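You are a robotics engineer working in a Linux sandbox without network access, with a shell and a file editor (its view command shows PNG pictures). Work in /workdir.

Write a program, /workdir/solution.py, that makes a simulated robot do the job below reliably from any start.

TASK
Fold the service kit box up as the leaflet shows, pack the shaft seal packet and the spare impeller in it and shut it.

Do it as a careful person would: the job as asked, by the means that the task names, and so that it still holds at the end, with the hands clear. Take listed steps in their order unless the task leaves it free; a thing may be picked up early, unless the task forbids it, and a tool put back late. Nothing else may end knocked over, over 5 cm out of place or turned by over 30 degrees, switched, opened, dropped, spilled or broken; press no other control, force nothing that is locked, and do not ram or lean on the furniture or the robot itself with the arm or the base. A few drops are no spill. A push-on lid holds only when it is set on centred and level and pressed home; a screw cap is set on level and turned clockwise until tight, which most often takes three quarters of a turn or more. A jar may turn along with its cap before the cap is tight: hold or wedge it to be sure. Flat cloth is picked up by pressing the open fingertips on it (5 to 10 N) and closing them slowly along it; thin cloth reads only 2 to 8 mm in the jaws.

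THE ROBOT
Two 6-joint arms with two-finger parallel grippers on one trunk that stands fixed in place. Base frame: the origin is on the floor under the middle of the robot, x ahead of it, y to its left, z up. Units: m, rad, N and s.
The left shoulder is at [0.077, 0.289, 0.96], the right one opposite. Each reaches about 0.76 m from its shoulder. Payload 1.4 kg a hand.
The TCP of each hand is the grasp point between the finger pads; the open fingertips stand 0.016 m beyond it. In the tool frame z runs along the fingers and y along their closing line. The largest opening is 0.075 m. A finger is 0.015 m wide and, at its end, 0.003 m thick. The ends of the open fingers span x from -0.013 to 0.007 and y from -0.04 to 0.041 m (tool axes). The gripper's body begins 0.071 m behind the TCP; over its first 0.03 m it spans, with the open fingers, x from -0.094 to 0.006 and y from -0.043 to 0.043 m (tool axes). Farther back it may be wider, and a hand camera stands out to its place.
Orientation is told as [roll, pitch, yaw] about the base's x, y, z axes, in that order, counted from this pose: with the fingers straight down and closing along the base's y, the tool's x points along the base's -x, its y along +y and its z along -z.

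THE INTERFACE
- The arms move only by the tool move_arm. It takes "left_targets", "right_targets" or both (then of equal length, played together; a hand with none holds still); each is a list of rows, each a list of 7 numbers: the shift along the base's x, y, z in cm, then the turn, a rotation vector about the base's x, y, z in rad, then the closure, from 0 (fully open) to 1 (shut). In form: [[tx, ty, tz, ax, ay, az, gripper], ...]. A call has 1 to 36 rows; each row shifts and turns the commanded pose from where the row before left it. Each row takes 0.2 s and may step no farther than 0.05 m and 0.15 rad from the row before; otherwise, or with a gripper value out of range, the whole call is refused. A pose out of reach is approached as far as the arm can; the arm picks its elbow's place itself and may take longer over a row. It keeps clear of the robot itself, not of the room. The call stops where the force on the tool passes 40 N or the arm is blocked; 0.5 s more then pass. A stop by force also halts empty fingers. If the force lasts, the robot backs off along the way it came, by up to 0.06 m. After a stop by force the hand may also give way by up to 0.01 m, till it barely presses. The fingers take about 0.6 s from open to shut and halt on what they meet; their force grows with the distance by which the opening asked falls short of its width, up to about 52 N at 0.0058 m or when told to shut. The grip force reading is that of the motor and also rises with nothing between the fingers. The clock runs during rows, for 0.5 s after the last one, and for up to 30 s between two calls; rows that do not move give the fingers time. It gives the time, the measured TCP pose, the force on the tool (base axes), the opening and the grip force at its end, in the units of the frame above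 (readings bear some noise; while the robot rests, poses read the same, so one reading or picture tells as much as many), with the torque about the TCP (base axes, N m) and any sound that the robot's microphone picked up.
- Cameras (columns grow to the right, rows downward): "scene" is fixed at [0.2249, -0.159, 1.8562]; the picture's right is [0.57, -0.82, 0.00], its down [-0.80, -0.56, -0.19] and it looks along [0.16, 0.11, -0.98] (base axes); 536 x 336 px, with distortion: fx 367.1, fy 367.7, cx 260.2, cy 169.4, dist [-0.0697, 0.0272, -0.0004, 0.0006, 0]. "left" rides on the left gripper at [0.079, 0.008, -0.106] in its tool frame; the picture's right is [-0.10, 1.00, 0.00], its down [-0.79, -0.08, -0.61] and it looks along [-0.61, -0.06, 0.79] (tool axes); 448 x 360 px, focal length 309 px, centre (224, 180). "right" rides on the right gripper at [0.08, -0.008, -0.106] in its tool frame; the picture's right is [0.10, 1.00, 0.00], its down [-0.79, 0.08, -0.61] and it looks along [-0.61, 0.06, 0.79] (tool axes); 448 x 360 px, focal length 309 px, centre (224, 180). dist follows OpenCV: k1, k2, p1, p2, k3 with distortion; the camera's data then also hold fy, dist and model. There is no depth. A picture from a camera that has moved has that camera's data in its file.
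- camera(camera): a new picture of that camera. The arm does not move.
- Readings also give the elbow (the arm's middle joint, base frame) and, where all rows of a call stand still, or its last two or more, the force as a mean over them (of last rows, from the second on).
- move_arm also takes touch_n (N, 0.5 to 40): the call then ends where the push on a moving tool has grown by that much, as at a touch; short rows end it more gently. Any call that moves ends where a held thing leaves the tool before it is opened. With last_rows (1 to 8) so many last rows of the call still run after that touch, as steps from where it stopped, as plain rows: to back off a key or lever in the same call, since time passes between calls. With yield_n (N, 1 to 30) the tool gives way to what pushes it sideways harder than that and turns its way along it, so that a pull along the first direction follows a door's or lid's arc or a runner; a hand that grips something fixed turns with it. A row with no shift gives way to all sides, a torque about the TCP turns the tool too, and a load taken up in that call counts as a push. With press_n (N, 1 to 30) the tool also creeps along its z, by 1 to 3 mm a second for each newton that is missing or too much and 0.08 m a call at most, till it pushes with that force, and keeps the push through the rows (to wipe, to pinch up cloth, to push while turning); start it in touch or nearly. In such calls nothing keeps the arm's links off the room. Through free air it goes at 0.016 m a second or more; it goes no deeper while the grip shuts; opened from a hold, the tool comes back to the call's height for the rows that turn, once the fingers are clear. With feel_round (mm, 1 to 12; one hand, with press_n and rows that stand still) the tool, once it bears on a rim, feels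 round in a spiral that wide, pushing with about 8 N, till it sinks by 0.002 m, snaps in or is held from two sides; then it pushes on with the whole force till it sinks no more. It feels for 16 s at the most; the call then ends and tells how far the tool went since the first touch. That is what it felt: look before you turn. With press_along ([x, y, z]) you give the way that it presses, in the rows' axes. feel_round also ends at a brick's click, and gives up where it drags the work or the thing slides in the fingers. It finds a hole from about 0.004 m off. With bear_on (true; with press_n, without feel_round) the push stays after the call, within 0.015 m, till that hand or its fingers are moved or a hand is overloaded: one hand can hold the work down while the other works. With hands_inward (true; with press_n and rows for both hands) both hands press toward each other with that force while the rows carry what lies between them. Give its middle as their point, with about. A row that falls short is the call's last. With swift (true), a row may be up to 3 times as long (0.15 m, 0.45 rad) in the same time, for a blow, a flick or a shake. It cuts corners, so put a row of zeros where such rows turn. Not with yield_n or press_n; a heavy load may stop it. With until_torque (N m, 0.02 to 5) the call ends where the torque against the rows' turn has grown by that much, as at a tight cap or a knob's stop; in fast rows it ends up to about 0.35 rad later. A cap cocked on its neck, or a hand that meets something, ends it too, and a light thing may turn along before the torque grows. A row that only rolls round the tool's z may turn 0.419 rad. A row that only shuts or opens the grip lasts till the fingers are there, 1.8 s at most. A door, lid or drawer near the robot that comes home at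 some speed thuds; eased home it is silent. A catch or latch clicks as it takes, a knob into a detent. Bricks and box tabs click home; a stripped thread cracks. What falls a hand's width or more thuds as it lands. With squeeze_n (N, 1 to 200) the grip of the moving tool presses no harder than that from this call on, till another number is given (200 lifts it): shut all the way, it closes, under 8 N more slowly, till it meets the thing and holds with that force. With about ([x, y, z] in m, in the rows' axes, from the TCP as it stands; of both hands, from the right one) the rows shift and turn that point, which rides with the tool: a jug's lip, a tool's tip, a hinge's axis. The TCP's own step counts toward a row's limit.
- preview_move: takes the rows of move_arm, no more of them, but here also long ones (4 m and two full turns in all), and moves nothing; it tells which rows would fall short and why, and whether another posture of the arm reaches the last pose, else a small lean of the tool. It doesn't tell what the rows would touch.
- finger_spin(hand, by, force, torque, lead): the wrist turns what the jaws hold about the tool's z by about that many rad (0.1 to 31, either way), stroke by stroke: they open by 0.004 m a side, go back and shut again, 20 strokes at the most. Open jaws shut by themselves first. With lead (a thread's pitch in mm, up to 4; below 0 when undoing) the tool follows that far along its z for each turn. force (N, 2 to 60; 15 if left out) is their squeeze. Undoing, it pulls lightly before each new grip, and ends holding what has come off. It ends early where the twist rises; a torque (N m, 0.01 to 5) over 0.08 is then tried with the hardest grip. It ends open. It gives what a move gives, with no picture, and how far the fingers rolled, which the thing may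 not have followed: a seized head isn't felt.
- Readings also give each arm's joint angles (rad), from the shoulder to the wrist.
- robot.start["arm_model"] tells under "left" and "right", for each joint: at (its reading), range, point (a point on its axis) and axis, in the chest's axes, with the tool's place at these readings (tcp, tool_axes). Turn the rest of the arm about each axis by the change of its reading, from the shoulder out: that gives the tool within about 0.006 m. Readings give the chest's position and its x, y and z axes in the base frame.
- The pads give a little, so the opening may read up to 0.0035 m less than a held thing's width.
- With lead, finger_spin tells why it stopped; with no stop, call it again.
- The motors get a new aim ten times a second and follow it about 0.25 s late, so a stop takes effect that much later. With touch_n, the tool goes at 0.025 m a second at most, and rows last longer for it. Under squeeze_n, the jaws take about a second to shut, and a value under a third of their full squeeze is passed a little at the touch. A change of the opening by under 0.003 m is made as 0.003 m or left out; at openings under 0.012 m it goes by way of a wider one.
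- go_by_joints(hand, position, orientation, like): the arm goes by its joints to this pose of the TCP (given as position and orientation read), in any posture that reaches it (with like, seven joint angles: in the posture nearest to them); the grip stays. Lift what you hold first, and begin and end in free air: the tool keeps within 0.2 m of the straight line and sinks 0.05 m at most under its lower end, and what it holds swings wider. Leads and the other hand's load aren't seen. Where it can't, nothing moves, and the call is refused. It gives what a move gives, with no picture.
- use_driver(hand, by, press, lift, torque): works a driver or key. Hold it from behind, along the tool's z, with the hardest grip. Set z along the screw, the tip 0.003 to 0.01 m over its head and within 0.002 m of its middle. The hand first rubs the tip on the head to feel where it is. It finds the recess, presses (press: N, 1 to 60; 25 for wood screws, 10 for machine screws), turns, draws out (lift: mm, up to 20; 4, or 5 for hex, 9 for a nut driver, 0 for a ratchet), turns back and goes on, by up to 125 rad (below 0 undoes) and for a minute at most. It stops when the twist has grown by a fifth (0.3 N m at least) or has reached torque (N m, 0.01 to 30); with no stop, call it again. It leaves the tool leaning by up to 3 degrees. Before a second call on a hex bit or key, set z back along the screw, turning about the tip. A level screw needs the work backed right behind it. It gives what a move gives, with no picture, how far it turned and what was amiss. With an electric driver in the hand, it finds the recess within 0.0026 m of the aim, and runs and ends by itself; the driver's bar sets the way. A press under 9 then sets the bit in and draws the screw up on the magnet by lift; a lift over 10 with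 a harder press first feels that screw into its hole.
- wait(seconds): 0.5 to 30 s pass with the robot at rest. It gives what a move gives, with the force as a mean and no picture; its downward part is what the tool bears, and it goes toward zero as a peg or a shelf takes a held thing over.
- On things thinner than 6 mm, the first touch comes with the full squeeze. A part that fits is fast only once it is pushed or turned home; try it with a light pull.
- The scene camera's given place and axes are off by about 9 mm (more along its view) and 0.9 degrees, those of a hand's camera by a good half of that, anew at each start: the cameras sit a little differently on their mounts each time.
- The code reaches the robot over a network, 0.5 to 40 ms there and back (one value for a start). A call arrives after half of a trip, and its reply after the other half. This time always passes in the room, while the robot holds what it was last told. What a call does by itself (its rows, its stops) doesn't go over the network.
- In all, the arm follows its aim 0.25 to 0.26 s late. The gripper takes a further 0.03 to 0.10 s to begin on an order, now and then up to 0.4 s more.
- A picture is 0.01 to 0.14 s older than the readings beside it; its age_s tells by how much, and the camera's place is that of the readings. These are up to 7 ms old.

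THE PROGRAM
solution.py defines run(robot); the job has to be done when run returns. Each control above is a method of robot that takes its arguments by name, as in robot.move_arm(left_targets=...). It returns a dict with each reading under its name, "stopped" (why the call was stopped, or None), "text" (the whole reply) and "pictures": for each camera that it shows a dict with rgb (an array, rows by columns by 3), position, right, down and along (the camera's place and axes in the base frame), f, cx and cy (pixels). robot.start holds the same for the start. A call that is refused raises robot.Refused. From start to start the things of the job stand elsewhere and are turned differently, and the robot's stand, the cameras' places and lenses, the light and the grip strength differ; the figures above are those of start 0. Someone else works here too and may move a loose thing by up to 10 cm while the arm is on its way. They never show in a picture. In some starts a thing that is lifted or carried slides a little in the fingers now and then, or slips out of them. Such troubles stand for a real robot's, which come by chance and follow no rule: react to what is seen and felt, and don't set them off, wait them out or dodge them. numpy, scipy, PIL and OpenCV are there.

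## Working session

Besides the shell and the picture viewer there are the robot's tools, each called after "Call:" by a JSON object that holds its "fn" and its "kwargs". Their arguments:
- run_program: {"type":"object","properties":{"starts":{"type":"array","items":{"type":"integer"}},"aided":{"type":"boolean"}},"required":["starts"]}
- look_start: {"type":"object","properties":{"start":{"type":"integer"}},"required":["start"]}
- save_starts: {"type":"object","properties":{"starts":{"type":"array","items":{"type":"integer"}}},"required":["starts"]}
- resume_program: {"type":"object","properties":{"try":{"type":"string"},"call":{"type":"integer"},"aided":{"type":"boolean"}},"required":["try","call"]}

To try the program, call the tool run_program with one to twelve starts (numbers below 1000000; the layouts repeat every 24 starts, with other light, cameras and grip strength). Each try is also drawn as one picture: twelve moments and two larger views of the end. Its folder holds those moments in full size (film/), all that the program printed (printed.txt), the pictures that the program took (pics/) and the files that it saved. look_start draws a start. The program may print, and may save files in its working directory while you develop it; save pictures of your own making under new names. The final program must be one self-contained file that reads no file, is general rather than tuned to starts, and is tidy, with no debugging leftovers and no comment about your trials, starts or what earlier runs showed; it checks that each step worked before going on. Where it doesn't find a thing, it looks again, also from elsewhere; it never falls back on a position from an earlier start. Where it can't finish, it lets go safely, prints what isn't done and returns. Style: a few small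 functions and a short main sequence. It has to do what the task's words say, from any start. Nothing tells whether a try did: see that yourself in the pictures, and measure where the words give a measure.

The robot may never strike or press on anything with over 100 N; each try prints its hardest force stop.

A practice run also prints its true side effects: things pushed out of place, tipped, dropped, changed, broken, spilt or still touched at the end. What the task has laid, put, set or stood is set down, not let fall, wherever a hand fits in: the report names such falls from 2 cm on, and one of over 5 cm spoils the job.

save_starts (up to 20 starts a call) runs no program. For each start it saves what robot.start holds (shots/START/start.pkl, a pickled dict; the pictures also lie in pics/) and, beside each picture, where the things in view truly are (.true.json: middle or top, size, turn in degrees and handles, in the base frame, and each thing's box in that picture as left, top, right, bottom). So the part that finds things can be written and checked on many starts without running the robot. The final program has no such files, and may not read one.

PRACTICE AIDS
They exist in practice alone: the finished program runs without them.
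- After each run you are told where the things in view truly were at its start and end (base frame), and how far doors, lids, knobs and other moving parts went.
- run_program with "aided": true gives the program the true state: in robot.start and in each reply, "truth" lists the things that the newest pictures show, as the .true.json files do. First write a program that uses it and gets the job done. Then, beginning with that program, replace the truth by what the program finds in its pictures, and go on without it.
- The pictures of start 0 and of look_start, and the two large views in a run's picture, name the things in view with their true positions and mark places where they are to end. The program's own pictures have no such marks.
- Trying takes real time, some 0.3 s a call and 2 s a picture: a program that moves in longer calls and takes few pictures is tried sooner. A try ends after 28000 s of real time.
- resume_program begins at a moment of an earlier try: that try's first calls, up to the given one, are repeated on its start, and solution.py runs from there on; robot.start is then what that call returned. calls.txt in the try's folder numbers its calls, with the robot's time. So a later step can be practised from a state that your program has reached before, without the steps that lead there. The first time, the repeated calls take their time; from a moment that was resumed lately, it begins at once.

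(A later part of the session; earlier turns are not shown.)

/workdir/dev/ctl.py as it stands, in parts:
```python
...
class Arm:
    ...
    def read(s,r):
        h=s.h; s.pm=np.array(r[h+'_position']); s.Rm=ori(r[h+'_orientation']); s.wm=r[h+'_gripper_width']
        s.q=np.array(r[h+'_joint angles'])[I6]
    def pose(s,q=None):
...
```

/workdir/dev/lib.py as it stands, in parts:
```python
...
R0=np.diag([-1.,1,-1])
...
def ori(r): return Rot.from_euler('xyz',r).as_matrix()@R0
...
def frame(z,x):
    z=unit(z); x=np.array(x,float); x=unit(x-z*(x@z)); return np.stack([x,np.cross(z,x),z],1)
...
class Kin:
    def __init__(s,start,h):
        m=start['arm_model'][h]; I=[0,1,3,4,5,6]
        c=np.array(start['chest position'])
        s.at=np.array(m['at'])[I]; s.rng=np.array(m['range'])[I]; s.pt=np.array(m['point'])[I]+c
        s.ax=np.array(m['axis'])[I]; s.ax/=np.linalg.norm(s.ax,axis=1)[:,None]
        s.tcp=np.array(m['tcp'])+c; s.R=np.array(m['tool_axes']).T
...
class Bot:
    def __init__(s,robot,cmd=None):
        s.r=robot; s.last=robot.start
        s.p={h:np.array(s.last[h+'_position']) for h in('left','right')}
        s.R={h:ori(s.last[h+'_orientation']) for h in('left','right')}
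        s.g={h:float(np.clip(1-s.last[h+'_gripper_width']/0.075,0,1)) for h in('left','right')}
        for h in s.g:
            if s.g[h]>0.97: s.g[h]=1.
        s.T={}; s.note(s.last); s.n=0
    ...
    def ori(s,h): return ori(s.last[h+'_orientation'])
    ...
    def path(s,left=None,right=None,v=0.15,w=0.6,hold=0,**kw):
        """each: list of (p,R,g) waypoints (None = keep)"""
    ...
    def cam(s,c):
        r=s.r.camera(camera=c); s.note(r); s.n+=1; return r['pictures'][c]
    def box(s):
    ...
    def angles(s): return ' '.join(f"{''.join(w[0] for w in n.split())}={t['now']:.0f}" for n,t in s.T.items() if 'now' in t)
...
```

```bash
mkdir -p /workdir/dev/ck; cd /workdir/dev; cat > p1.py <<'EOF'
"""Fold the service kit box, pack the seal packet and the impeller in it, and shut it.

Lengths are in mm, angles in degrees (joint angles in rad), forces in N. The box frame has its origin on the
table under the middle of the base, X toward a side wall, Y toward the lid and Z up.
"""
import cv2
import numpy as np
from scipy.ndimage import gaussian_filter, map_coordinates
from scipy.spatial.transform import Rotation

DEG = np.pi / 180
X, Y, Z = np.eye(3)
HANDS = ("left", "right")


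class Stuck(Exception):
    """A step cannot be completed."""


# ---------------------------------------------------------------- geometry

def vec(*v):
    return np.array(v, float)


def unit(v):
    return v / np.linalg.norm(v, axis=-1, keepdims=True)


def expm(v):
    return Rotation.from_rotvec(v).as_matrix()


def logm(R):
    return Rotation.from_matrix(R).as_rotvec()


def turn(axis, degrees):
    return expm(axis * degrees * DEG)


def heading(degrees):
    return vec(np.cos(degrees * DEG), np.sin(degrees * DEG), 0)


def upright(camera_side):
    """Tool axes with the fingers straight down and the camera toward the given heading."""
    x = heading(camera_side)
    return np.stack([x, np.cross(-Z, x), -Z], 1)


class View:
    """A pinhole camera with its picture."""

    def __init__(self, picture, position=None, axes=None):
        self.rgb = picture["rgb"].astype(np.float32)
        self.position = 1000 * np.array(picture["position"]) if position is None else position
        self.axes = np.stack([picture[k] for k in ("right", "down", "along")], 1) if axes is None else axes
        self.focal = vec(picture["f"], picture.get("fy", picture["f"]))
        self.centre = vec(picture["cx"], picture["cy"])
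        self.dist = picture.get("dist")

    def project(self, points):
        local = (points - self.position) @ self.axes
        xy = local[..., :2] / np.maximum(local[..., 2:], 1)
        if self.dist is not None:
            k1, k2, p1, p2, k3 = self.dist[:5]
            x, y = xy[..., 0], xy[..., 1]
            r2 = np.minimum(x * x + y * y, 2)
            radial = 1 + r2 * (k1 + r2 * (k2 + r2 * k3))
            xy = np.stack([x * radial + 2 * p1 * x * y + p2 * (r2 + 2 * x * x),
                           y * radial + 2 * p2 * x * y + p1 * (r2 + 2 * y * y)], -1)
        return xy * self.focal + self.centre


def sample(image, uv, outside=0.0):
    return map_coordinates(image, [uv[..., 1], uv[..., 0]], order=1, cval=outside)


# ---------------------------------------------------------------- the blank

CARD = 3.0
SIDE, EAR, END, LID, FLAP, WING = 86.5, 73.2, 76.6, 129.7, 272.7, 82.0


def blank_panels():
    """name: (parent, point on the crease, folding axis, outline), all as the blank lies flat."""
    def both(half):
        return half + [(-x, y) for x, y in half[::-1]]

    panels = {
        "base": (None, (0, 0), X, both([(SIDE, -END), (SIDE, END)])),
        "front": ("base", (0, -END), -X, both([(88, -129.6), (88, -END)])),
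        "top": ("front", (0, -129.6), -X, both([(86, -136.5), (86, -129.6)])),
        "inner": ("top", (0, -136.5), -X, both([(81.2, -185.8), (84.4, -136.5)])),
        "back": ("base", (0, END), X, both([(88, END), (88, LID)])),
        "lid": ("back", (0, LID), X, both([(WING, LID), (WING, FLAP)])),
        "flap": ("lid", (0, FLAP), X, both([(74, FLAP), (62, 316.7)])),
    }
    for m, tag in ((1, "+"), (-1, "-")):
        panels["side" + tag] = ("base", (m * SIDE, 0), -m * Y,
                                [(m * x, y) for x, y in ((SIDE, -EAR), (140, -EAR), (140, EAR), (SIDE, EAR))])
        for n, end in ((-1, "front"), (1, "back")):
            outline = ((90, EAR), (138, EAR), (138, 112), (128, 132), (90, 132))
            panels[f"{end} ear{tag}"] = ("side" + tag, (0, n * EAR), n * X, [(m * x, n * y) for x, y in outline])
        outline = ((WING, 134), (93, 138), (107, 151), (122.4, 182), (122.4, 250), (WING, 266))
        panels["wing" + tag] = ("lid", (m * WING, 0), -m * Y, [(m * x, y) for x, y in outline])
    return panels


PANELS = blank_panels()
NAMES = list(PANELS)


def outline_sides(outline):
    """Start, end and outward normal of each side of a convex outline."""
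    a = np.array(outline, float)
    b = np.roll(a, -1, 0)
    normal = unit((b - a)[:, ::-1] * [1, -1])
    return a, b, normal * np.sign(np.sum(normal * (a - a.mean(0)), 1))[:, None]


def blank_edges(spacing=4.0):
    """Points along the outlines: place, outward normal, panel, and the crease they lie on (0 for a cut edge)."""
    rows = []
    for i, (name, (_, _, _, outline)) in enumerate(PANELS.items()):
        for a, b, normal in zip(*outline_sides(outline)):
            crease = 0
            for j, (parent, point, axis, _) in enumerate(PANELS.values()):
                on_line = abs(normal @ axis[:2]) < 0.01 and abs(normal @ (a - point)) < 0.5
                if j and on_line and (j == i or parent == name):
                    crease = j
            length = np.linalg.norm(b - a)
            for u in np.arange(3, length - 2, spacing):
                p = a + (b - a) * u / length
                tab = name == "inner" and normal[1] < -0.99 and 27 < abs(p[0]) < 68
                if not tab:
                    rows.append([*p, CARD / 2, *normal, 0, i, crease])
    rows = np.array(rows)
    return rows[:, :3], rows[:, 3:6], rows[:, 6].astype(int), rows[:, 7].astype(int)


EDGE_POINT, EDGE_NORMAL, EDGE_PANEL, EDGE_CREASE = blank_edges()
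OUTLINES = [outline_sides(p[3]) for p in PANELS.values()]
MOVES = np.eye(len(NAMES), dtype=bool)
for _i, (_parent, *_) in enumerate(PANELS.values()):
    if _parent:
        MOVES[_i] |= MOVES[NAMES.index(_parent)]


def fold_up(origin, yaw, angles):
    """Rotation and shift of every panel, and point and axis of its crease, for the given crease angles."""
    rotations, shifts, points, axes = [], [], [], []
    for (parent, point, axis, _), angle in zip(PANELS.values(), angles):
        i = NAMES.index(parent) if parent else None
        R, t = (rotations[i], shifts[i]) if parent else (turn(Z, yaw), origin)
        point = vec(*point, CARD / 2)
        points.append(R @ point + t)
        axes.append(R @ axis)
        rotations.append(R @ turn(axis, angle if parent else 0))
        shifts.append(points[-1] - rotations[-1] @ point)
    return tuple(map(np.array, (rotations, shifts, points, axes)))


def first_hit(eye, targets, rotations, shifts, skip):
    """How far along each ray (1 at its target) the nearest panel other than `skip` is met."""
    nearest = np.full(len(targets), np.inf)
    for i, (R, t, (corners, _, normals)) in enumerate(zip(rotations, shifts, OUTLINES)):
        start, ray = (eye - t) @ R, (targets - eye) @ R
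        reach = (CARD / 2 - start[2]) / np.where(np.abs(ray[:, 2]) < 1e-6, 1e-6, ray[:, 2])
        at = start[:2] + reach[:, None] * ray[:, :2]
        inside = (at @ normals.T - np.sum(corners * normals, 1) < 1).all(1)
        nearest = np.where(inside & (reach > 0) & (skip != i), np.minimum(nearest, reach), nearest)
    return nearest


# ---------------------------------------------------------------- the arms

LINKS = np.array([[0, 0, 0], [20, 0, 0], [0, 0, 264], [-60, 0, 245], [0, 0, 74], [0, 0, 0]], float)
JOINT_AXES = np.array([Z, Y, Y, Y, X, Z])
WRIST_TO_TCP = vec(44, 0, 166.3)
JOINT_LOW = vec(-2.58, -1.53, 0.3, -1.536, -1.53, -2.059)
JOINT_HIGH = vec(2.58, 2.05, 3.05, 1.536, 1.53, 2.059)
STIFFNESS = 1000 * vec(80, 80, 80, 10, 10, 10)
FRICTION = vec(0.003, 0.013, 0.009, 0.007, 0.0085, 0.007)
DROOP = vec(0, 0.003, -0.007, 0.003, 0, 0)
TIP = vec(0, 0, 16)
OPEN = 75.0


def chain(shoulder, joints):
    """TCP, tool axes, and the axis and a point of every joint."""
    R, p, axes, points = np.eye(3), shoulder, [], []
    for link, axis, Q in zip(LINKS, JOINT_AXES, expm(JOINT_AXES * joints[:, None])):
        p = p + R @ link
        axes.append(R @ axis)
        points.append(p)
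        R = R @ Q
    return p + R @ WRIST_TO_TCP, R, np.array(axes), np.array(points)


def solve(shoulder, tcp, R):
    """Joint angles for any number of poses, and the margin (rad) that each keeps to the arm's limits."""
    wrist = tcp - R @ WRIST_TO_TCP - shoulder
    swing = np.arctan2(wrist[..., 1], wrist[..., 0])
    c, s = np.cos(swing)[..., None], np.sin(swing)[..., None]
    ahead, aside = c * R[..., 0, :] + s * R[..., 1, :], c * R[..., 1, :] - s * R[..., 0, :]
    pitch = np.arctan2(ahead[..., 2], R[..., 2, 2]) % (2 * np.pi)
    out = np.hypot(wrist[..., 0], wrist[..., 1]) - LINKS[1, 0] - LINKS[4, 2] * np.sin(pitch)
    up = wrist[..., 2] - LINKS[4, 2] * np.cos(pitch)
    upper, fore = LINKS[2, 2], np.linalg.norm(LINKS[3])
    stretch = (out ** 2 + up ** 2 - upper ** 2 - fore ** 2) / (2 * upper * fore)
    bend = np.arccos(np.clip(stretch, -1, 1))
    lift = np.arctan2(out, up) - np.arctan2(fore * np.sin(bend), upper + fore * np.cos(bend))
    elbow = bend - np.arctan2(LINKS[3, 0], LINKS[3, 2])
    joints = np.stack([swing, lift, elbow, pitch - lift - elbow, -np.arcsin(np.clip(aside[..., 2], -1, 1)),
                       np.arctan2(aside[..., 0], aside[..., 1])], -1)
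    margin = np.minimum(joints - JOINT_LOW, JOINT_HIGH - joints).min(-1)
    return joints, np.minimum(margin, 2 * (0.98 - stretch))


def gravity_load(shoulder, joints):
    """The weight's torque on each joint, scaled to about one."""
    tcp, R, axes, points = chain(shoulder, joints)
    masses = ((1.0, points[1:3].mean(0), 2), (1.0, points[2:4].mean(0), 3), (0.85, points[4], 4),
              (0.7, tcp + R @ vec(-40, 0, -110), 6))
    torque = sum((np.arange(6) < n) * np.sum(np.cross(at - points, -9.81 * kg * Z) * axes, 1) for kg, at, n in masses)
    return torque / vec(1000, 6000, 3000, 1000, 1000, 1000)


class Arm:
    """One arm: its readings, its calibration, and the rows that bring a point of the hand to a goal."""

    # joint offsets, sag of four joints, camera shift and camera turn
    SPREAD = np.r_[[1.3 * DEG] * 3, [2 * DEG] * 3, [0.5 * DEG] * 4, [5.0] * 3, [0.5 * DEG] * 3]
    USUAL = np.r_[[0] * 6, vec(0.5, 0.2, 1.0, 1.0) * DEG, [0] * 6]

    def __init__(self, name, start, calibration):
        self.name, self.cal = name, calibration
        self.mirror = -1 if name == "left" else 1
        self.shoulder = 1000 * np.array(start["chest position"]) + vec(60, -300 * self.mirror, 0)
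        self.read(start)
        tcp, R = chain(self.shoulder, self.joints)[:2]
        view = View(start["pictures"][name])
        self.mount = (view.position - tcp) @ R, R.T @ view.axes
        self.point, self.width = TIP, self.opening
        self.fingers = None
        self.rest()

    def read(self, reply):
        q = np.array(reply[self.name + "_joint angles"])
        self.joints = vec(self.mirror * q[0], q[1], q[3], q[4], self.mirror * (q[5] - np.pi / 2), self.mirror * q[6])
        self.opening = 1000 * reply[self.name + "_gripper_width"]

    def rest(self):
        """Take the measured posture as the commanded one."""
        self.aim, self.sent = self.joints, self.joints
        self.sliding, self.force = np.zeros(6), np.zeros(3)

    def slack(self, joints):
        return self.cal[:6] + np.r_[0, self.cal[6:10], 0] * gravity_load(self.shoulder, joints)

    def pose(self, joints=None):
        """Where the chosen point of the hand truly is, and the tool axes."""
        joints = self.joints if joints is None else joints
        tcp, R = chain(self.shoulder, joints + self.slack(joints))[:2]
        return tcp + R @ self.point, R

    def camera(self):
        """Place and axes of the hand camera, and how both change with the calibration."""
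        tcp, R, axes, points = chain(self.shoulder, self.joints + self.slack(self.joints))
        position = tcp + R @ (self.mount[0] + self.cal[10:13])
        twists = np.c_[np.cross(axes, position - points), axes]
        sag = (twists * gravity_load(self.shoulder, self.joints)[:, None])[1:5]
        change = np.r_[twists, sag, np.kron(np.eye(2), R.T)]
        return position, R @ expm(self.cal[13:16]) @ self.mount[1], change.T

    def push(self):
        """The force that the hand exerts, from how far the joints are held back."""
        tcp, R, axes, points = chain(self.shoulder, self.joints)
        lever = np.cross(axes, tcp + R @ self.point - points) / (STIFFNESS * FRICTION)[:, None]
        lag = (self.sent - self.joints - DROOP) / FRICTION - 0.7 * self.sliding
        return np.linalg.lstsq(lever, lag, rcond=None)[0]

    def row(self, p, R, force, width):
        """One row toward a true pose, led by what friction and the wanted force will hold the joints back."""
        joints, margin = solve(self.shoulder, p - R @ self.point, R)
        if margin < -0.08:
            raise Stuck(f"a pose is out of the {self.name} arm's reach")
        _, _, axes, points = chain(self.shoulder, joints)
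        aim = joints - self.slack(joints)
        self.sliding = np.clip(self.sliding + (aim - self.aim) / 0.004, -1, 1)
        lead = np.cross(axes, p - points) @ force / STIFFNESS + FRICTION * self.sliding + DROOP
        sent = np.clip(aim + lead, JOINT_LOW + 0.01, JOINT_HIGH - 0.01)
        (p0, R0), (p1, R1) = chain(self.shoulder, self.sent)[:2], chain(self.shoulder, sent)[:2]
        self.aim, self.sent, self.force, self.width = aim, sent, force, width
        return [*map(float, (p1 - p0) / 10), *map(float, logm(R1 @ R0.T)), float(np.clip(1 - width / OPEN, 0, 1))]
EOF
cat > t4.py <<'EOF'
import sys; sys.path.insert(0,'/workdir/dev')
from p1 import *
import pickle,time
np.set_printoptions(precision=3,suppress=True,linewidth=200)
from lib import ori
d=pickle.load(open('/workdir/dev/cal21.pkl','rb'))
for h in HANDS:
    a=Arm(h,d['start'],np.zeros(16)); print(a.mount)
    for x in d['data'][::6]:
        if 'r' not in x: continue
        a.read(x['r']); p,R=chain(a.shoulder,a.joints)[:2]
        q,m=solve(a.shoulder,p,R)
        print(p-1000*np.array(x['r'][h+'_position']),logm(R@ori(x['r'][h+'_orientation']).T)/DEG,np.abs(q-a.joints).max(),m)
t=time.time()
for i in range(100): a.row(*a.pose(),np.zeros(3),0)
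print((time.time()-t)*10,'ms',len(EDGE_POINT))
EOF
python3 t4.py
```

```text
(array([  79.246 ,    7.7545, -105.4393]), array([[-0.0958, -0.7882, -0.6079],
       [ 0.9953, -0.0754, -0.0592],
       [ 0.0008, -0.6107,  0.7918]]))
[ 0.3001 -0.2897  0.2847] [-0.1304 -0.1329  0.0258] 4.996003610813204e-16 0.6399999999999997
[-0.0814 -0.1585 -0.0769] [-0.0424  0.0163  0.0418] 2.7755575615628914e-16 0.992
[-0.3439 -0.4361 -0.0929] [-0.0618 -0.0438 -0.0302] 4.440892098500626e-16 0.4260000000000004
[-0.5994 -0.0998 -0.693 ] [ 0.0217  0.1228 -0.0199] 6.661338147750939e-16 0.5780000000000007
[-0.4097  0.0267 -0.4611] [ 0.0127  0.0893 -0.0003] 9.992007221626409e-16 1.139999999999999
[-0.3917  0.1405 -0.2299] [ 0.055   0.1188 -0.0121] 7.771561172376096e-16 0.17100000000000026
[ 0.2051 -0.0393  0.109 ] [-0.0573 -0.0851  0.0895] 6.661338147750939e-16 0.7469999999999994
[ 0.1486 -0.4971  0.241 ] [-0.051  -0.0402  0.0085] 4.440892098500626e-16 0.8359999999999999
[-0.6463  0.1824 -0.212 ] [ 0.1031  0.0421 -0.0847] 2.220446049250313e-16 0.9569999999999999
[ 0.1785 -0.0186 -0.1437] [ 0.0149 -0.1154 -0.0421] 2.220446049250313e-16 0.35299999999999976
[-0.4085  0.3553 -0.1351] [ 0.0512 -0.0573  0.0638] 4.440892098500626e-16 0.7890000000000001
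[-0.1332  0.1941  0.1326] [ 0.0187 -0.0415  0.0591] 2.220446049250313e-16 0.13099999999999978
[-0.0009 -0.1167 -0.029 ] [ 0.0932 -0.0134  0.0591] 4.440892098500626e-16 0.13099999999999956
[-0.5723 -0.0133 -0.0347] [-0.0969  0.0736  0.0021] 2.220446049250313e-16 0.129
[-0.2225 -0.1746  0.1434] [-0.1086  0.0265  0.0013] 4.440892098500626e-16 0.12899999999999956
[-0.0938 -0.0752 -0.148 ] [-0.0316  0.0703  0.0013] 4.440892098500626e-16 0.12900000000000045
[-0.3938 -0.0752 -0.348 ] [-0.0316  0.0703  0.0013] 4.440892098500626e-16 0.12900000000000045
[-0.0627  0.2134  0.0909] [ 0.0437 -0.0161  0.0013] 6.661338147750939e-16 0.12900000000000045
[ 0.1559 -0.0368  0.1313] [-0.0427 -0.0914  0.0006] 6.661338147750939e-16 0.12900000000000045
[0.1559 0.0632 0.1313] [ 0.0719 -0.0908  0.0007] 6.661338147750939e-16 0.12900000000000045
[-0.0623 -0.0398 -0.2484] [-0.041   0.0388  0.1153] 1.1102230246251565e-15 0.128000000000001
[-0.0623 -0.0398 -0.2484] [-0.041   0.0388  0.1153] 1.1102230246251565e-15 0.128000000000001
(array([  80.4565,   -7.7039, -106.274 ]), array([[ 0.0978, -0.7882, -0.6077],
       [ 0.9952,  0.0778,  0.059 ],
       [ 0.0008, -0.6105,  0.792 ]]))
[-0.0391 -0.0705  0.273 ] [ 0.0052 -0.0599 -0.055 ] 4.440892098500626e-16 0.1349999999999998
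[-0.1383  0.2244  0.2922] [-0.0461  0.0673  0.0022] 2.220446049250313e-16 0.13500000000000023
[-0.0626 -0.1519  0.3707] [-0.1234 -0.0859  0.0021] 2.220446049250313e-16 0.13600000000000034
[ 0.1066 -0.3932 -0.1103] [-0.0086 -0.0291 -0.0562] 4.440892098500626e-16 0.13600000000000056
[ 0.0062 -0.1959 -0.0996] [-0.0344  0.0345 -0.0563] 6.661338147750939e-16 0.1360000000000008
[-0.1938 -0.0959 -0.1996] [-0.0344  0.0345 -0.0563] 6.661338147750939e-16 0.1360000000000008
[-0.0952  0.1991  0.3224] [-0.0867 -0.0674 -0.0563] 4.440892098500626e-16 0.13600000000000056
[-0.2245  0.1628 -0.1817] [-0.034   0.1491 -0.0563] 4.440892098500626e-16 0.13600000000000056
[-0.3248  0.1748 -0.1818] [-0.0333  0.1489  0.0583] 4.440892098500626e-16 0.13600000000000056
[-0.3925  0.3824 -0.2223] [0.0687 0.0964 0.0003] 4.440892098500626e-16 0.13600000000000056
[-0.094  -0.1231  0.2998] [ 0.0161 -0.0054  0.0003] 4.440892098500626e-16 0.13600000000000034
[-0.5174 -0.0006 -0.3214] [-0.0677  0.1278 -0.041 ] 4.440892098500626e-16 0.9390000000000001
[ 0.0574 -0.1758  0.0487] [-0.0141 -0.1    -0.0123] 4.440892098500626e-16 0.5938461662911756
[-0.1187 -0.1138  0.1195] [-0.0333 -0.0188 -0.0514] 6.661338147750939e-16 0.44175068333983347
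[ 0.0214 -0.2727  0.4339] [0.0274 0.0193 0.0344] 6.661338147750939e-16 0.7030000000000007
[-0.8703  0.1321 -0.3201] [-0.0357  0.1353  0.1527] 1.3322676295501878e-15 0.6629999999999994
[-0.3952  0.1148  0.3467] [ 0.068   0.0544 -0.0002] 8.881784197001252e-16 0.5900000000000003
[-0.0806  0.1564 -0.0112] [ 0.0876 -0.049  -0.0399] 4.440892098500626e-16 0.8049999999999999
[-0.5307 -0.3658 -0.291 ] [-0.0908  0.0833  0.028 ] 6.661338147750939e-16 1.0799999999999998
[-0.1152 -0.0872 -0.2863] [-0.0169  0.0119 -0.0344] 6.661338147750939e-16 0.7439999999999993
[-0.4021  0.5569 -0.1752] [-0.0287  0.0022  0.0011] 6.661338147750939e-16 0.8549999999999995
[ 0.1203 -0.2168  0.3873] [ 0.021  -0.0325  0.0145] 6.661338147750939e-16 0.7229999999999994
1.0533714294433594 ms 1323
```

```bash
cd /workdir/dev; python3 - <<'EOF'
s=open('p1.py').read()
a=s.index("        q = np.array(reply[self.name + \"_joint angles\"])"); b=s.index("        self.opening =")
s=s[:a]+'''        R = Rotation.from_euler("xyz", reply[self.name + "_orientation"]).as_matrix() @ upright(180)
        self.joints = solve(self.shoulder, 1000 * np.array(reply[self.name + "_position"]), R)[0]
'''+s[b:]
s=s.replace('''        self.mirror = -1 if name == "left" else 1
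        self.shoulder = 1000 * np.array(start["chest position"]) + vec(60, -300 * self.mirror, 0)''','''        self.shoulder = 1000 * np.array(start["chest position"]) + vec(60, 300 if name == "left" else -300, 0)''')
s+='''

def finger_hull(side, opening):
    """Corners of one finger in the tool frame."""
    corners = [(6, 0, 16), (-6, 0, 16), (6, 3, 16), (-6, 3, 16), (7, 0, -65), (7, 32, -42), (7, 32, -65),
               (-70, 0, -42), (-70, 32, -42)]
    return np.array(corners, float) * [1, side, 1] + side * opening / 2 * Y


def hand_hulls(arm):
    """Convex pieces that cover the hand and the forearm, in the base frame."""
    tcp, R, _, points = chain(arm.shoulder, arm.joints + arm.slack(arm.joints))
    cube = np.array([[x, y, z] for x in (-1, 1) for y in (-1, 1) for z in (-1, 1)], float)
    hulls = [tcp + finger_hull(side, arm.opening) @ R.T for side in (1, -1)]
    hulls.append(tcp + (vec(-44, 0, -115) + cube * [52, 58, 55]) @ R.T)
    hulls.append(tcp + (vec(50, 0, -125) + cube * [60, 25, 25]) @ R.T)
    return hulls + [np.r_[a + 40 * cube, b + 40 * cube] for a, b in zip(points[1:4], points[2:5])]


def covered(view, hulls, margin):
    """The pixels that convex pieces hide, widened by a margin."""
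    mask = np.zeros(view.rgb.shape[:2], np.uint8)
    for hull in hulls:
        hull = np.concatenate([hull, (hull[:, None] + hull[None]).reshape(-1, 3) / 2])
        hull = hull[(hull - view.position) @ view.axes[:, 2] > 15]
        if len(hull):
            cv2.fillConvexPoly(mask, cv2.convexHull(view.project(hull).astype(np.int32)), 1)
    return cv2.dilate(mask, cv2.getStructuringElement(cv2.MORPH_ELLIPSE, (2 * margin + 1,) * 2)) > 0


# ---------------------------------------------------------------- what is known of the box and the arms

class Belief:
    """A Kalman estimate of the box's place, its crease angles and both arms' calibration, fed by pictures."""

    PLACE, ANGLES = slice(0, 4), slice(4, 4 + len(NAMES))
    CAL = {"left": slice(ANGLES.stop, ANGLES.stop + 16), "right": slice(ANGLES.stop + 16, ANGLES.stop + 32)}

    def __init__(self, start):
        self.x = np.r_[0, 0, TABLE, 0, np.zeros(len(NAMES)), Arm.USUAL, Arm.USUAL]
        self.cov = np.diag(np.r_[15, 15, 3, 3, np.full(len(NAMES), 0.05), Arm.SPREAD, Arm.SPREAD] ** 2)
        self.arms = {name: Arm(name, start, self.x[self.CAL[name]]) for name in HANDS}

    @property
    def origin(self):
        return self.x[:3].copy()

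    @property
    def axes(self):
        return turn(Z, self.x[3])

    def angle(self, name):
        return self.x[self.ANGLES][NAMES.index(name)]

    def expect(self, name, angle, spread):
        """Replace what is known of a crease."""
        i = self.ANGLES.start + NAMES.index(name)
        self.x[i], self.cov[i], self.cov[:, i] = angle, 0, 0
        self.cov[i, i] = spread ** 2

    def loosen(self, shift, twist):
        """Allow for the box having slid."""
        self.cov[self.PLACE, self.PLACE] += np.diag(vec(shift, shift, 0, twist) ** 2)

    def folded(self):
        return fold_up(self.origin, self.x[3], self.x[self.ANGLES])

    def hand_view(self, name, picture, jitter=np.zeros(6)):
        position, axes, _ = self.arms[name].camera()
        return View(picture, position + jitter[:3], expm(jitter[3:]) @ axes)

    def motion_in(self, view, name, points):
        """How the pixels of fixed points move with the state and with the camera's own jitter."""
        pixel = np.stack([view.project(points + 0.01 * e) - view.project(points) for e in np.eye(3)], -1) / 0.01
        jitter = -np.concatenate([pixel, np.cross((points - view.position)[:, None], pixel)], -1)
        state = np.zeros((len(points), 2, len(self.x)))
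        state[..., self.CAL[name]] = jitter @ self.arms[name].camera()[2]
        return pixel, np.concatenate([state, jitter], -1)

    def see_fingertips(self, name, pictures):
        """Fix the camera's mount by the tips of the open fingers, which stay dark in every picture."""
        arm = self.arms[name]
        brightest = np.max([gaussian_filter(p["rgb"].mean(2), 0.6) for p in pictures], 0)
        tips = np.array([[5.5, side * 39.0, 16] for side in (1, -1)])

        def pixels(cal):
            return View(pictures[0], arm.mount[0] + cal[10:13], expm(cal[13:16]) @ arm.mount[1]).project(tips).ravel()

        found = []
        for u, v in pixels(np.zeros(16)).reshape(2, 2).astype(int):
            patch = brightest[v - 55:v + 75, u - 55:u + 55]
            level = (np.percentile(patch, 3) + np.percentile(patch[:15], 50)) / 2
            labels = cv2.connectedComponents((patch < level).astype(np.uint8))[1]
            finger = np.isin(labels, labels[-1][labels[-1] > 0])
            top = np.flatnonzero(finger.sum(1) >= 2)
            if not len(top) or top[0] < 3:
                return False
            rows = slice(top[0] - 1, top[0] + 3)
            column = np.nonzero(finger[rows])[1].mean()
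            profile = sample(patch, np.c_[np.full(50, column), top[0] - 3 + np.arange(50) / 10])
            found += [u - 55 + column, v - 55 + top[0] - 3 + np.argmax(profile < level) / 10]
        for _ in range(1):
            H = np.zeros((4, len(self.x)))
            H[:, self.CAL[name]] = np.stack([pixels(arm.cal + 1e-4 * e) - pixels(arm.cal) for e in np.eye(16)], 1) / 1e-4
            gain = self.cov @ H.T @ np.linalg.inv(H @ self.cov @ H.T + 0.5 ** 2 * np.eye(4))
            self.x += gain @ (found - pixels(arm.cal))
            self.cov -= gain @ H @ self.cov
        return True

    def visible_edges(self, view, hidden):
        """Outline points that this camera sees, their image normals, and whether card lies behind them."""
        rotations, shifts, _, _ = self.folded()
        R = rotations[EDGE_PANEL]
        points = np.einsum("nij,nj->ni", R, EDGE_POINT) + shifts[EDGE_PANEL]
        outward, face = np.einsum("nij,nj->ni", R, EDGE_NORMAL), R[:, :, 2]
        facing = np.sum(unit(view.position - points) * face, 1)
        points += (np.sign(facing) * CARD / 2)[:, None] * face
        uv = view.project(points)
        normal = unit((view.project(points + 0.1 * np.cross(outward, face)) - uv)[:, ::-1] * [1, -1] + 1e-9)
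        normal *= np.sign(np.sum((view.project(points + 0.1 * outward) - uv) * normal, 1))[:, None]
        seen = (EDGE_CREASE == 0) & (np.abs(facing) > 0.2) & ((points - view.position) @ view.axes[:, 2] > 40)
        seen &= sample(hidden, uv, 1) < 0.5
        seen &= first_hit(view.position, points, rotations, shifts, EDGE_PANEL) > 0.99
        on_card = np.isfinite(first_hit(view.position, points + 5 * outward, rotations, shifts, EDGE_PANEL))
        return points[seen], uv[seen], normal[seen], EDGE_PANEL[seen], on_card[seen]

    def see_box(self, name, picture):
        """Fit the box's outline to a hand camera's picture. Returns the share of the outline that agrees."""
        n = len(self.x)
        drift = np.zeros(n)
        drift[self.CAL[name]][:6] = 0.04 * DEG
        prior = np.r_[self.x, np.zeros(6)]
        information = np.linalg.inv(np.pad(self.cov + np.diag(drift ** 2), (0, 6))
                                    + np.diag(np.r_[np.zeros(n), [0.6] * 3, [0.12 * DEG] * 3] ** 2))
        state, cov = prior.copy(), np.linalg.inv(information)
        view = self.hand_view(name, picture)
        own = self.arms[name]
        other = self.arms[HANDS[name == "left"]]
        hidden = covered(view, hand_hulls(own)[:3], 8) | covered(view, hand_hulls(other), 8)
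        hidden = hidden.astype(np.float32)
        brown = gaussian_filter(view.rgb[..., 0] - view.rgb[..., 2], 0.8)
        for shrink in (1, 0.8, 0.6, 0.4, 0.25, 0.15, 0.08, 0.04, 0.02):
            view = self.hand_view(name, picture, state[n:])
            points, uv, normal, panel, on_card = (a for a in self.visible_edges(view, hidden))
            points, uv, normal, panel = (a[~on_card] for a in (points, uv, normal, panel))
            if len(points) < 10:
                break
            pixel, H = self.motion_in(view, name, points)
            _, _, creases, axes = self.folded()
            H[..., :3] = pixel
            H[..., 3] = np.einsum("nij,nj->ni", pixel, np.cross(Z, points - self.origin)) * DEG
            swing = np.cross(axes, points[:, None] - creases) * MOVES[panel][..., None] * DEG
            H[..., self.ANGLES][..., 1:] = np.einsum("nij,nkj->nik", pixel, swing[:, 1:])
            H = np.einsum("ni,nik->nk", normal, H)
            reach = np.clip(3 * shrink * np.sqrt(np.sum(H @ cov * H, 1)), 3, 60)
            offset, strength = nearest_edge(brown, hidden, uv, normal, reach)
            found = strength > 0.2 * np.percentile(brown, 95)
            step = np.zeros(n + 6)
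            for k in range(10):
                scale = np.maximum(0.7, reach * (1 if k < 2 else 0.2))
                weight = found / (1 + ((offset - H @ step) / scale) ** 2) ** 2 / (reach / 2) ** 2
                total = information + (H.T * weight) @ H
                step = np.linalg.solve(total, (H.T * weight) @ offset - information @ (state - prior))
            state += step
            self.x[:] = state[:n]
        else:
            agree = found & (np.abs(offset - H @ step) < 1.5)
            self.last_fit = view, uv, agree
            if agree.mean() > 0.4:
                self.cov = np.linalg.inv(total)[:n, :n]
                return agree.mean()
        self.x[:] = prior[:n]
        return 0.0


def nearest_edge(image, hidden, uv, normal, reach):
    """Offset and size of the clearest drop in the image along each normal, near ones preferred."""
    steps = np.arange(-reach.max() - 2, reach.max() + 2.1, 0.5)
    line = uv[:, None] + normal[:, None] * steps[:, None]
    values, blocked = sample(image, line), sample(hidden, line, 1) > 0
    drop = np.where(blocked[:, :-6] | blocked[:, 6:], 0, values[:, :-6] - values[:, 6:])
    steps = steps[3:-3]
    away = np.abs(steps) / reach[:, None]
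    best = np.clip(np.where(away <= 1, drop * (1 - 0.4 * away), -1).argmax(1), 1, len(steps) - 2)
    before, peak, after = (drop[np.arange(len(uv)), best + k] for k in (-1, 0, 1))
    fine = np.clip(0.5 * (before - after) / np.minimum(before - 2 * peak + after, -1e-6), -1, 1)
    return steps[best] + 0.5 * fine, peak
'''
s=s.replace('HANDS = ("left", "right")','HANDS = ("left", "right")\nTABLE = 740.0')
open('p1.py','w').write(s)
EOF
cat > dbg.py <<'EOF'
import numpy as np,cv2
def overlay(B,name=None):
    view,uv,ok=B.last_fit[:3]
    im=cv2.resize(view.rgb.astype(np.uint8),None,fx=2,fy=2,interpolation=cv2.INTER_CUBIC).copy()
    for (u,v),o in zip(uv,ok): cv2.circle(im,(int(round(2*u+0.5)),int(round(2*v+0.5))),1,(0,255,0) if o else (255,0,0),-1)
    return im[::-1,::-1].copy()
def mosaic(ims,cols,scale=1,path='/workdir/dev/out/m.png'):
    ims=[cv2.resize(i,None,fx=scale,fy=scale,interpolation=cv2.INTER_AREA) for i in ims]
    h=max(i.shape[0] for i in ims);w=max(i.shape[1] for i in ims)
    ims=[np.pad(i,((0,h-i.shape[0]),(0,w-i.shape[1]),(0,0))) for i in ims]
    while len(ims)%cols: ims.append(ims[0]*0)
    cv2.imwrite(path,np.vstack([np.hstack(ims[i:i+cols]) for i in range(0,len(ims),cols)])[...,::-1])
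EOF
cat > t4.py <<'EOF'
import sys; sys.path.insert(0,'/workdir/dev')
from p1 import *
from dbg import *
import pickle,time
np.set_printoptions(precision=2,suppress=True,linewidth=200)
d=pickle.load(open('/workdir/dev/cal21.pkl','rb'))
B=Belief(d['start']); B.x[:4]=[505,50,740,20]
Xs=[x for x in d['data'] if 'pic' in x]; ims=[]
for h in HANDS:
    print(B.see_fingertips(h,[x['pic'] for x in Xs if x['h']==h][:5]),B.arms[h].cal[10:13],[x['r'][h+'_gripper_width'] for x in Xs if x['h']==h])
for x in Xs:
    for a in B.arms.values(): a.read(x['r'])
    t=time.time(); h=x['h']; a=B.arms[h]; p0=a.pose()[0]-B.origin
    r=B.see_box(h,x['pic']); print(h,round(r,2),len(B.last_fit[1]),B.x[:4],'moved',a.pose()[0]-B.origin-p0,a.cal[:10]/DEG,a.cal[10:13],round(time.time()-t,2))
    ims.append(overlay(B))
mosaic(ims[::4][:6],3,0.7)
EOF
python3 t4.py
```

```text
False [0. 0. 0.] [0.0371, 0.0, 0.075, 0.0372, 0.0, 0.0746, 0.0377, 0.0, 0.075, 0.0372, 0.0, 0.0746, 0.0376, 0.0, 0.075, 0.0374]
False [0. 0. 0.] [0.0371, 0.0, 0.075, 0.0371, 0.0, 0.075, 0.0371, 0.0, 0.0745, 0.0377, 0.0, 0.075, 0.0371, 0.0, 0.075, 0.0372]
left 0.8 91 [499.88  49.55 740.56  18.22] moved [15.86 -7.53  3.25] [ 0.53 -0.25 -0.5  -1.71  2.35 -2.36  0.47  0.1   0.94  1.01] [ 0.08 -0.07  1.66] 0.12
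left 0.81 98 [499.54  50.99 740.48  18.26] moved [ 0.88 -1.81  1.45] [ 0.43 -0.38 -0.57 -1.61  2.27 -2.39  0.42  0.07  0.96  1.  ] [ 2.03 -0.36  2.22] 0.11
left 0.77 178 [502.82  50.35 740.5   19.07] moved [-6.49  2.11  3.47] [ 0.23 -0.87 -0.28 -0.42  2.2  -3.34  0.17 -0.1   0.71  0.95] [0.14 0.49 5.36] 0.11
left 0.98 49 [502.87  50.47 739.73  18.3 ] moved [0.14 1.29 4.09] [ 0.4  -1.1  -0.56  0.11  2.28 -2.55  0.15 -0.11  0.77  0.84] [0.3  1.93 8.99] 0.09
left 0.56 59 [502.94  50.4  740.04  18.22] moved [-0.2   0.39  0.81] [ 0.41 -1.2  -0.66  0.3   2.26 -2.48  0.14 -0.08  0.76  0.88] [0.19 1.94 9.48] 0.09
left 0.59 75 [501.49  51.22 740.25  18.19] moved [ 1.13 -0.2  -0.97] [ 0.46 -1.31 -0.38  0.16  2.23 -2.47  0.17 -0.1   0.72  0.92] [0.77 2.25 8.59] 0.09
left 0.72 87 [501.28  50.94 740.36  18.27] moved [-0.5  -0.09 -1.56] [ 0.4  -1.14 -0.38  0.04  2.27 -2.58  0.17 -0.06  0.78  0.97] [0.75 2.   7.74] 0.09
left 0.83 63 [501.86  50.04 739.99  18.22] moved [-0.58  0.24 -1.21] [ 0.34 -0.97 -0.36 -0.08  2.31 -2.6   0.2  -0.11  0.76  0.96] [0.09 1.76 7.76] 0.09
left 0.71 85 [502.11  49.77 740.15  18.15] moved [-0.26 -0.24 -0.09] [ 0.31 -0.9  -0.47 -0.04  2.38 -2.57  0.17 -0.1   0.75  1.04] [0.19 1.67 7.65] 0.1
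left 0.64 69 [502.79  49.82 740.21  18.32] moved [-0.99 -0.52 -0.67] [ 0.27 -0.79 -0.62  0.01  2.41 -2.71  0.2  -0.1   0.87  1.01] [0.41 1.7  7.28] 0.09
left 0.99 173 [502.37  49.56 739.8   18.26] moved [0.17 1.07 0.42] [ 0.28 -0.97 -0.53 -0.1   2.35 -2.69  0.21  0.    0.86  0.94] [-0.1   1.46  8.14] 0.1
left 0.89 163 [502.24  49.53 739.74  18.25] moved [ 0.2  -0.18  0.27] [ 0.27 -1.03 -0.52 -0.11  2.39 -2.66  0.24 -0.01  0.91  0.94] [-0.03  1.44  8.26] 0.09
left 0.53 104 [502.13  49.5  739.69  18.24] moved [ 0.29 -0.03  0.22] [ 0.27 -1.1  -0.67 -0.18  2.4  -2.61  0.25  0.12  0.89  0.93] [-0.05  1.47  8.16] 0.1
left 0.62 120 [502.36  49.29 740.39  18.23] moved [ 0.81 -0.06 -0.23] [ 0.32 -1.18 -0.85 -0.17  2.41 -2.59  0.25  0.2   1.06  0.85] [-0.4   1.37  7.93] 0.17
left 0.73 132 [502.08  48.96 740.32  18.25] moved [-0.75 -0.04 -0.48] [ 0.21 -1.19 -0.76 -0.28  2.43 -2.6   0.25  0.25  1.07  0.84] [-0.45  1.18  7.58] 0.1
left 0.67 113 [502.17  48.79 739.42  18.25] moved [-0.19  0.41  0.59] [ 0.25 -1.18 -0.69 -0.35  2.45 -2.63  0.24  0.25  1.1   0.83] [-0.64  1.16  7.95] 0.09
right 0.98 129 [503.02  50.32 739.42  18.44] moved [ 3.27 -3.29  2.91] [-0.17 -0.34 -0.   -0.32  0.22 -1.94  0.43  0.2   0.99  1.  ] [ 1.54 -1.62 -0.65] 0.11
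right 0.93 176 [502.19  48.91 739.35  18.26] moved [ 2.62 -0.35  1.18] [-0.37 -0.4  -0.15 -0.16  0.47 -1.95  0.45  0.15  1.03  0.99] [ 3.73 -0.15 -0.64] 0.1
right 0.94 70 [501.67  48.13 739.69  18.15] moved [0.36 0.91 4.82] [-0.3  -0.23 -0.16  0.42  0.65 -1.8   0.07  0.07  1.08  1.01] [ 5.19 -0.12  1.63] 0.09
right 0.98 108 [501.7   48.35 739.54  18.12] moved [-1.27 -0.75  1.86] [-0.26 -0.97 -0.19  0.74  0.79 -1.81  0.28  0.19  0.89  0.97] [4.75 0.18 4.18] 0.09
right 0.99 105 [501.47  48.04 739.63  18.06] moved [-0.26 -0.86 -0.18] [-0.27 -1.02  0.04  0.78  0.97 -1.77  0.25  0.15  0.88  0.92] [4.77 0.27 4.49] 0.09
right 0.91 122 [501.33  47.75 739.53  18.04] moved [-0.01 -0.6   0.76] [-0.31 -1.24  0.14  0.83  1.07 -1.82  0.26  0.2   0.87  0.85] [4.62 0.08 5.42] 0.09
right 0.97 116 [501.38  47.82 739.55  18.05] moved [-0.11  0.24 -0.67] [-0.29 -1.08  0.15  0.79  1.04 -1.82  0.24  0.16  0.86  0.88] [4.7  0.08 4.9 ] 0.09
right 0.9 59 [501.86  48.67 739.37  18.14] moved [-0.46 -1.56  0.25] [-0.32 -1.25  0.1   1.06  1.11 -1.89  0.38  0.07  0.52  0.94] [4.5  0.4  5.82] 0.09
right 0.99 158 [501.77  48.63 739.4   18.11] moved [0.65 0.74 0.78] [-0.27 -1.45 -0.13  1.08  1.05 -1.86  0.48  0.13  0.73  0.89] [4.46 0.34 5.92] 0.1
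right 0.78 72 [501.79  48.62 739.3   18.11] moved [0.13 0.28 0.  ] [-0.26 -1.4  -0.1   1.06  1.06 -1.87  0.47  0.1   0.66  0.88] [4.52 0.37 5.88] 0.09
right 0.97 157 [501.92  48.87 739.83  18.17] moved [-0.17  0.88 -0.7 ] [-0.15 -1.17 -0.33  1.14  0.98 -1.9   0.4   0.12  0.67  0.96] [4.43 0.52 5.62] 0.1
right 1.0 202 [501.83  48.82 740.1   18.16] moved [-0.1  -0.25 -0.47] [-0.17 -1.12 -0.41  1.13  0.98 -1.86  0.35  0.22  0.63  0.95] [4.39 0.58 5.65] 0.1
right 0.99 104 [501.79  48.75 740.19  18.16] moved [-0.24  0.87  0.12] [-0.09 -1.11 -0.31  1.09  0.93 -1.84  0.32  0.18  0.66  0.94] [4.25 0.43 5.45] 0.1
right 0.98 94 [501.93  48.95 740.24  18.2 ] moved [ 0.37 -0.61 -0.28] [-0.14 -0.97 -0.4   1.04  0.95 -1.88  0.27  0.2   0.67  1.02] [4.08 0.37 5.14] 0.09
right 0.98 136 [502.12  49.26 740.23  18.24] moved [ 0.31 -0.96 -0.55] [-0.22 -0.85 -0.39  1.    1.   -1.9   0.25  0.18  0.67  1.06] [3.9  0.25 4.98] 0.1
right 0.98 159 [502.09  49.21 740.23  18.23] moved [ 0.12 -0.24 -0.12] [-0.26 -0.85 -0.38  0.98  1.   -1.89  0.25  0.19  0.66  1.05] [3.9  0.22 4.98] 0.1
```

View /workdir/dev/out/m.png

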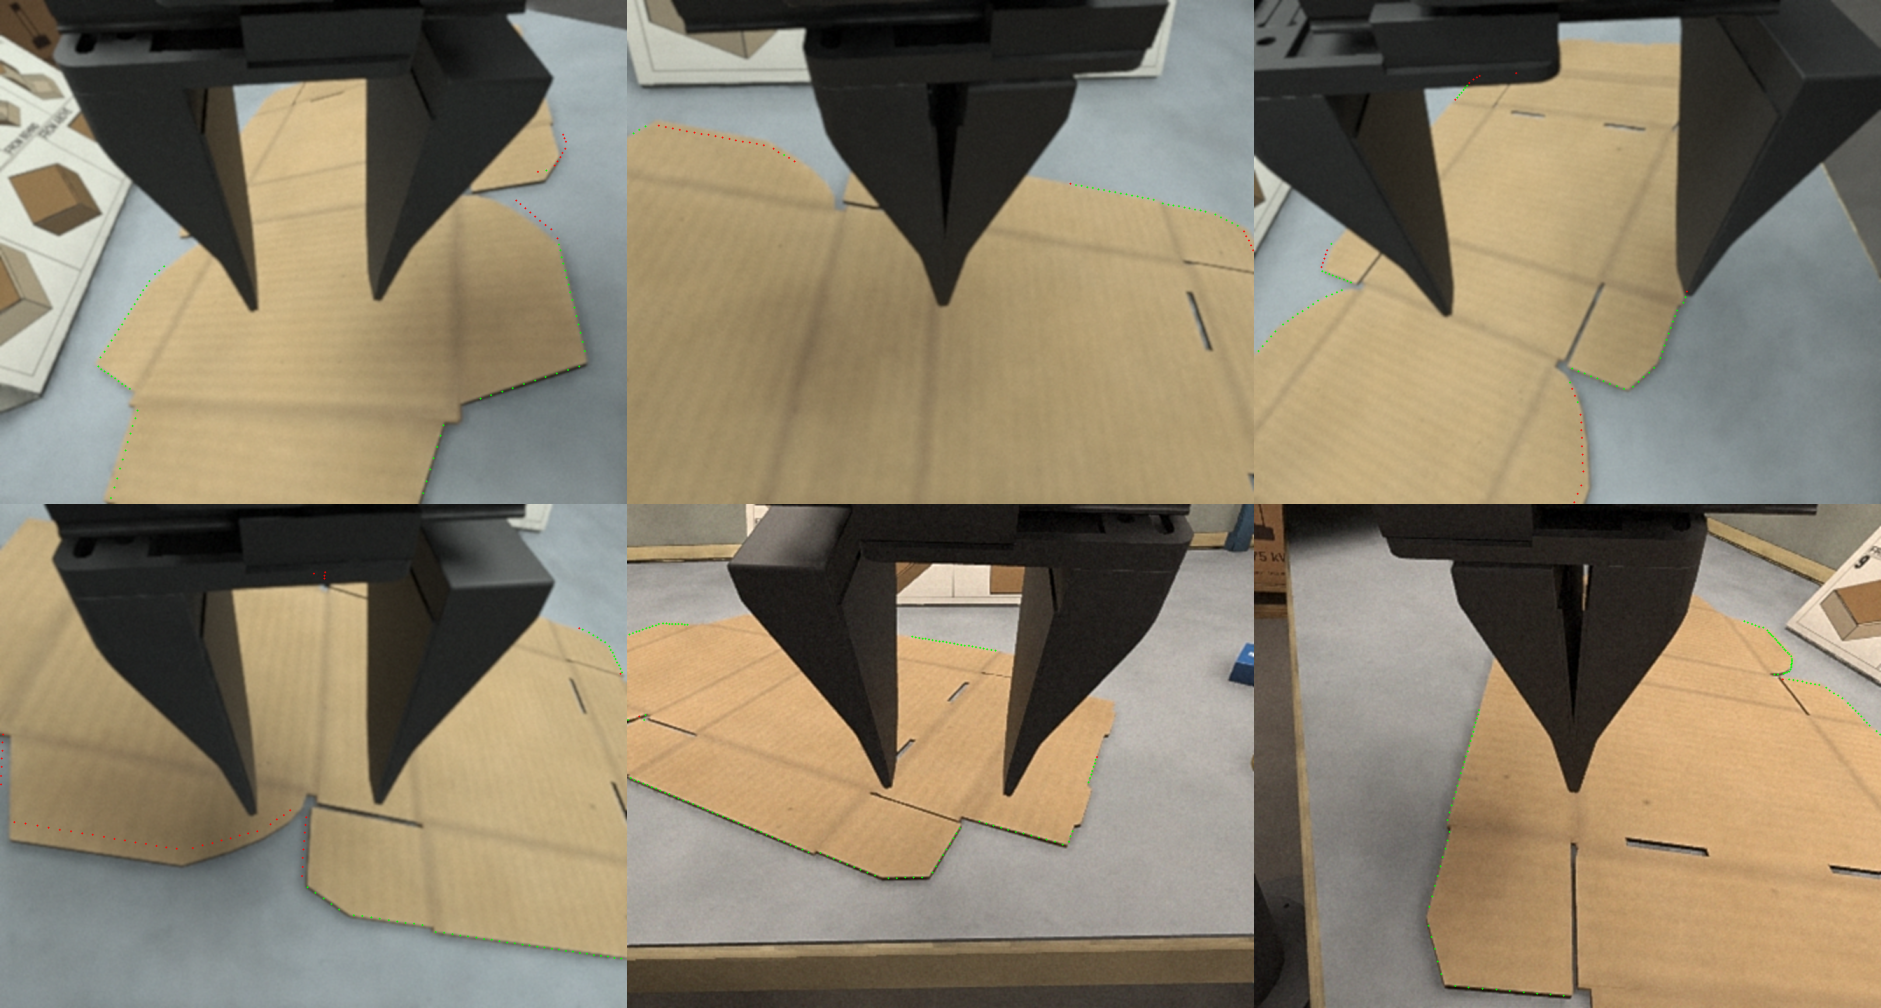

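```bash
cd /workdir/dev; cat > t5.py <<'EOF'
import sys; sys.path.insert(0,'/workdir/dev')
import p1
from p1 import *
from dbg import *
import pickle,time
np.set_printoptions(precision=2,suppress=True,linewidth=200)
if len(sys.argv)>1:
  keep=~np.isin(EDGE_PANEL,[NAMES.index(n) for n in('wing+','wing-','flap','lid')])
  for n in('EDGE_POINT','EDGE_NORMAL','EDGE_PANEL','EDGE_CREASE'): setattr(p1,n,getattr(p1,n)[keep])
d=pickle.load(open('/workdir/dev/cal21.pkl','rb'))
B=Belief(d['start']); B.x[:4]=[501,55,740,18.6]; B.cov[:4,:4]=np.diag([.3,.3,.01,.01])
Xs=[x for x in d['data'] if 'pic' in x]
for h in HANDS: print(B.see_fingertips(h,[x['pic'] for x in Xs if x['h']==h and x['r'][h+'_gripper_width']>0.074]),B.arms[h].cal[10:13])
Xs=Xs[::-1]
res=0.25
gx,gy=np.meshgrid(np.arange(-150,150,res),np.arange(335,110,-res))
acc=[]
for rep in range(2):
  for x in Xs:
    for a in B.arms.values(): a.read(x['r'])
    h=x['h']; r=B.see_box(h,x['pic'])
    if rep and r:
        view=B.last_fit[0]; P=B.origin+np.stack([gx,gy,0*gx+3],-1)@B.axes.T
        uv=view.project(P).astype(np.float32); dist=np.linalg.norm(P-view.position,axis=-1)
        hid=covered(view,hand_hulls(B.arms[h])[:3],12); hid[290:]=1
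        w=(cv2.remap((~hid).astype(np.float32),uv[...,0],uv[...,1],cv2.INTER_NEAREST))*(view.position[2]-743)/dist**2*((P-view.position)@view.axes[:,2]>30)
        print(h,round(r,2),len(B.last_fit[1]),end='; ')
        if r>0.85: acc.append((cv2.remap(view.rgb,uv[...,0],uv[...,1],cv2.INTER_LINEAR),(w*300)**6))
im=(sum(a*w[...,None] for a,w in acc)/(1e-30+sum(w for a,w in acc))[...,None]).astype(np.uint8).copy()
px=lambda x,y:(int((x+150)/res),int((335-y)/res))
for x in range(-140,150,10): cv2.line(im,px(x,335),px(x,331),(255,0,0)); cv2.putText(im,str(x),px(x-3,327),0,0.35,(255,0,0))
for y in range(120,330,10): cv2.line(im,px(-150,y),px(-146,y),(255,0,0)); cv2.putText(im,str(y),px(-145,y),0,0.35,(255,0,0))
for n in('wing+','wing-','flap','lid','back','back ear+','back ear-'):
    for p in PANELS[n][3]: cv2.circle(im,px(*p),2,(0,0,255),-1)
cv2.imwrite('out/m.png',im[...,::-1])
for h in HANDS: print(B.arms[h].cal[:10]/DEG,B.arms[h].cal[10:13])
EOF
python3 t5.py 1
```

```text
True [-3.53  0.02  1.72]
True [3.02 2.12 1.03]
right 0.99 128; right 0.97 116; right 0.98 81; right 0.99 100; right 0.98 173; right 0.99 144; right 0.77 43; right 0.99 93; right 0.8 45; right 0.97 112; right 0.99 101; right 0.97 67; right 0.98 66; right 0.95 73; right 0.99 153; right 0.98 110; left 0.92 25; left 0.97 131; left 1.0 30; left 0.98 64; left 0.94 116; left 0.9 120; left 0.78 65; left 0.88 34; left 0.98 44; left 0.86 64; left 0.98 66; left 0.97 30; left 0.96 26; left 0.97 73; left 0.98 59; [ 0.62 -2.47  1.16 -2.27  2.   -2.96  0.6   0.6   0.67  1.52] [-2.87 -0.18  0.31]
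[ 0.24  0.38 -0.94  0.66  1.04 -2.29 -0.08  0.26  0.69  0.23] [3.33 1.22 1.86]
```

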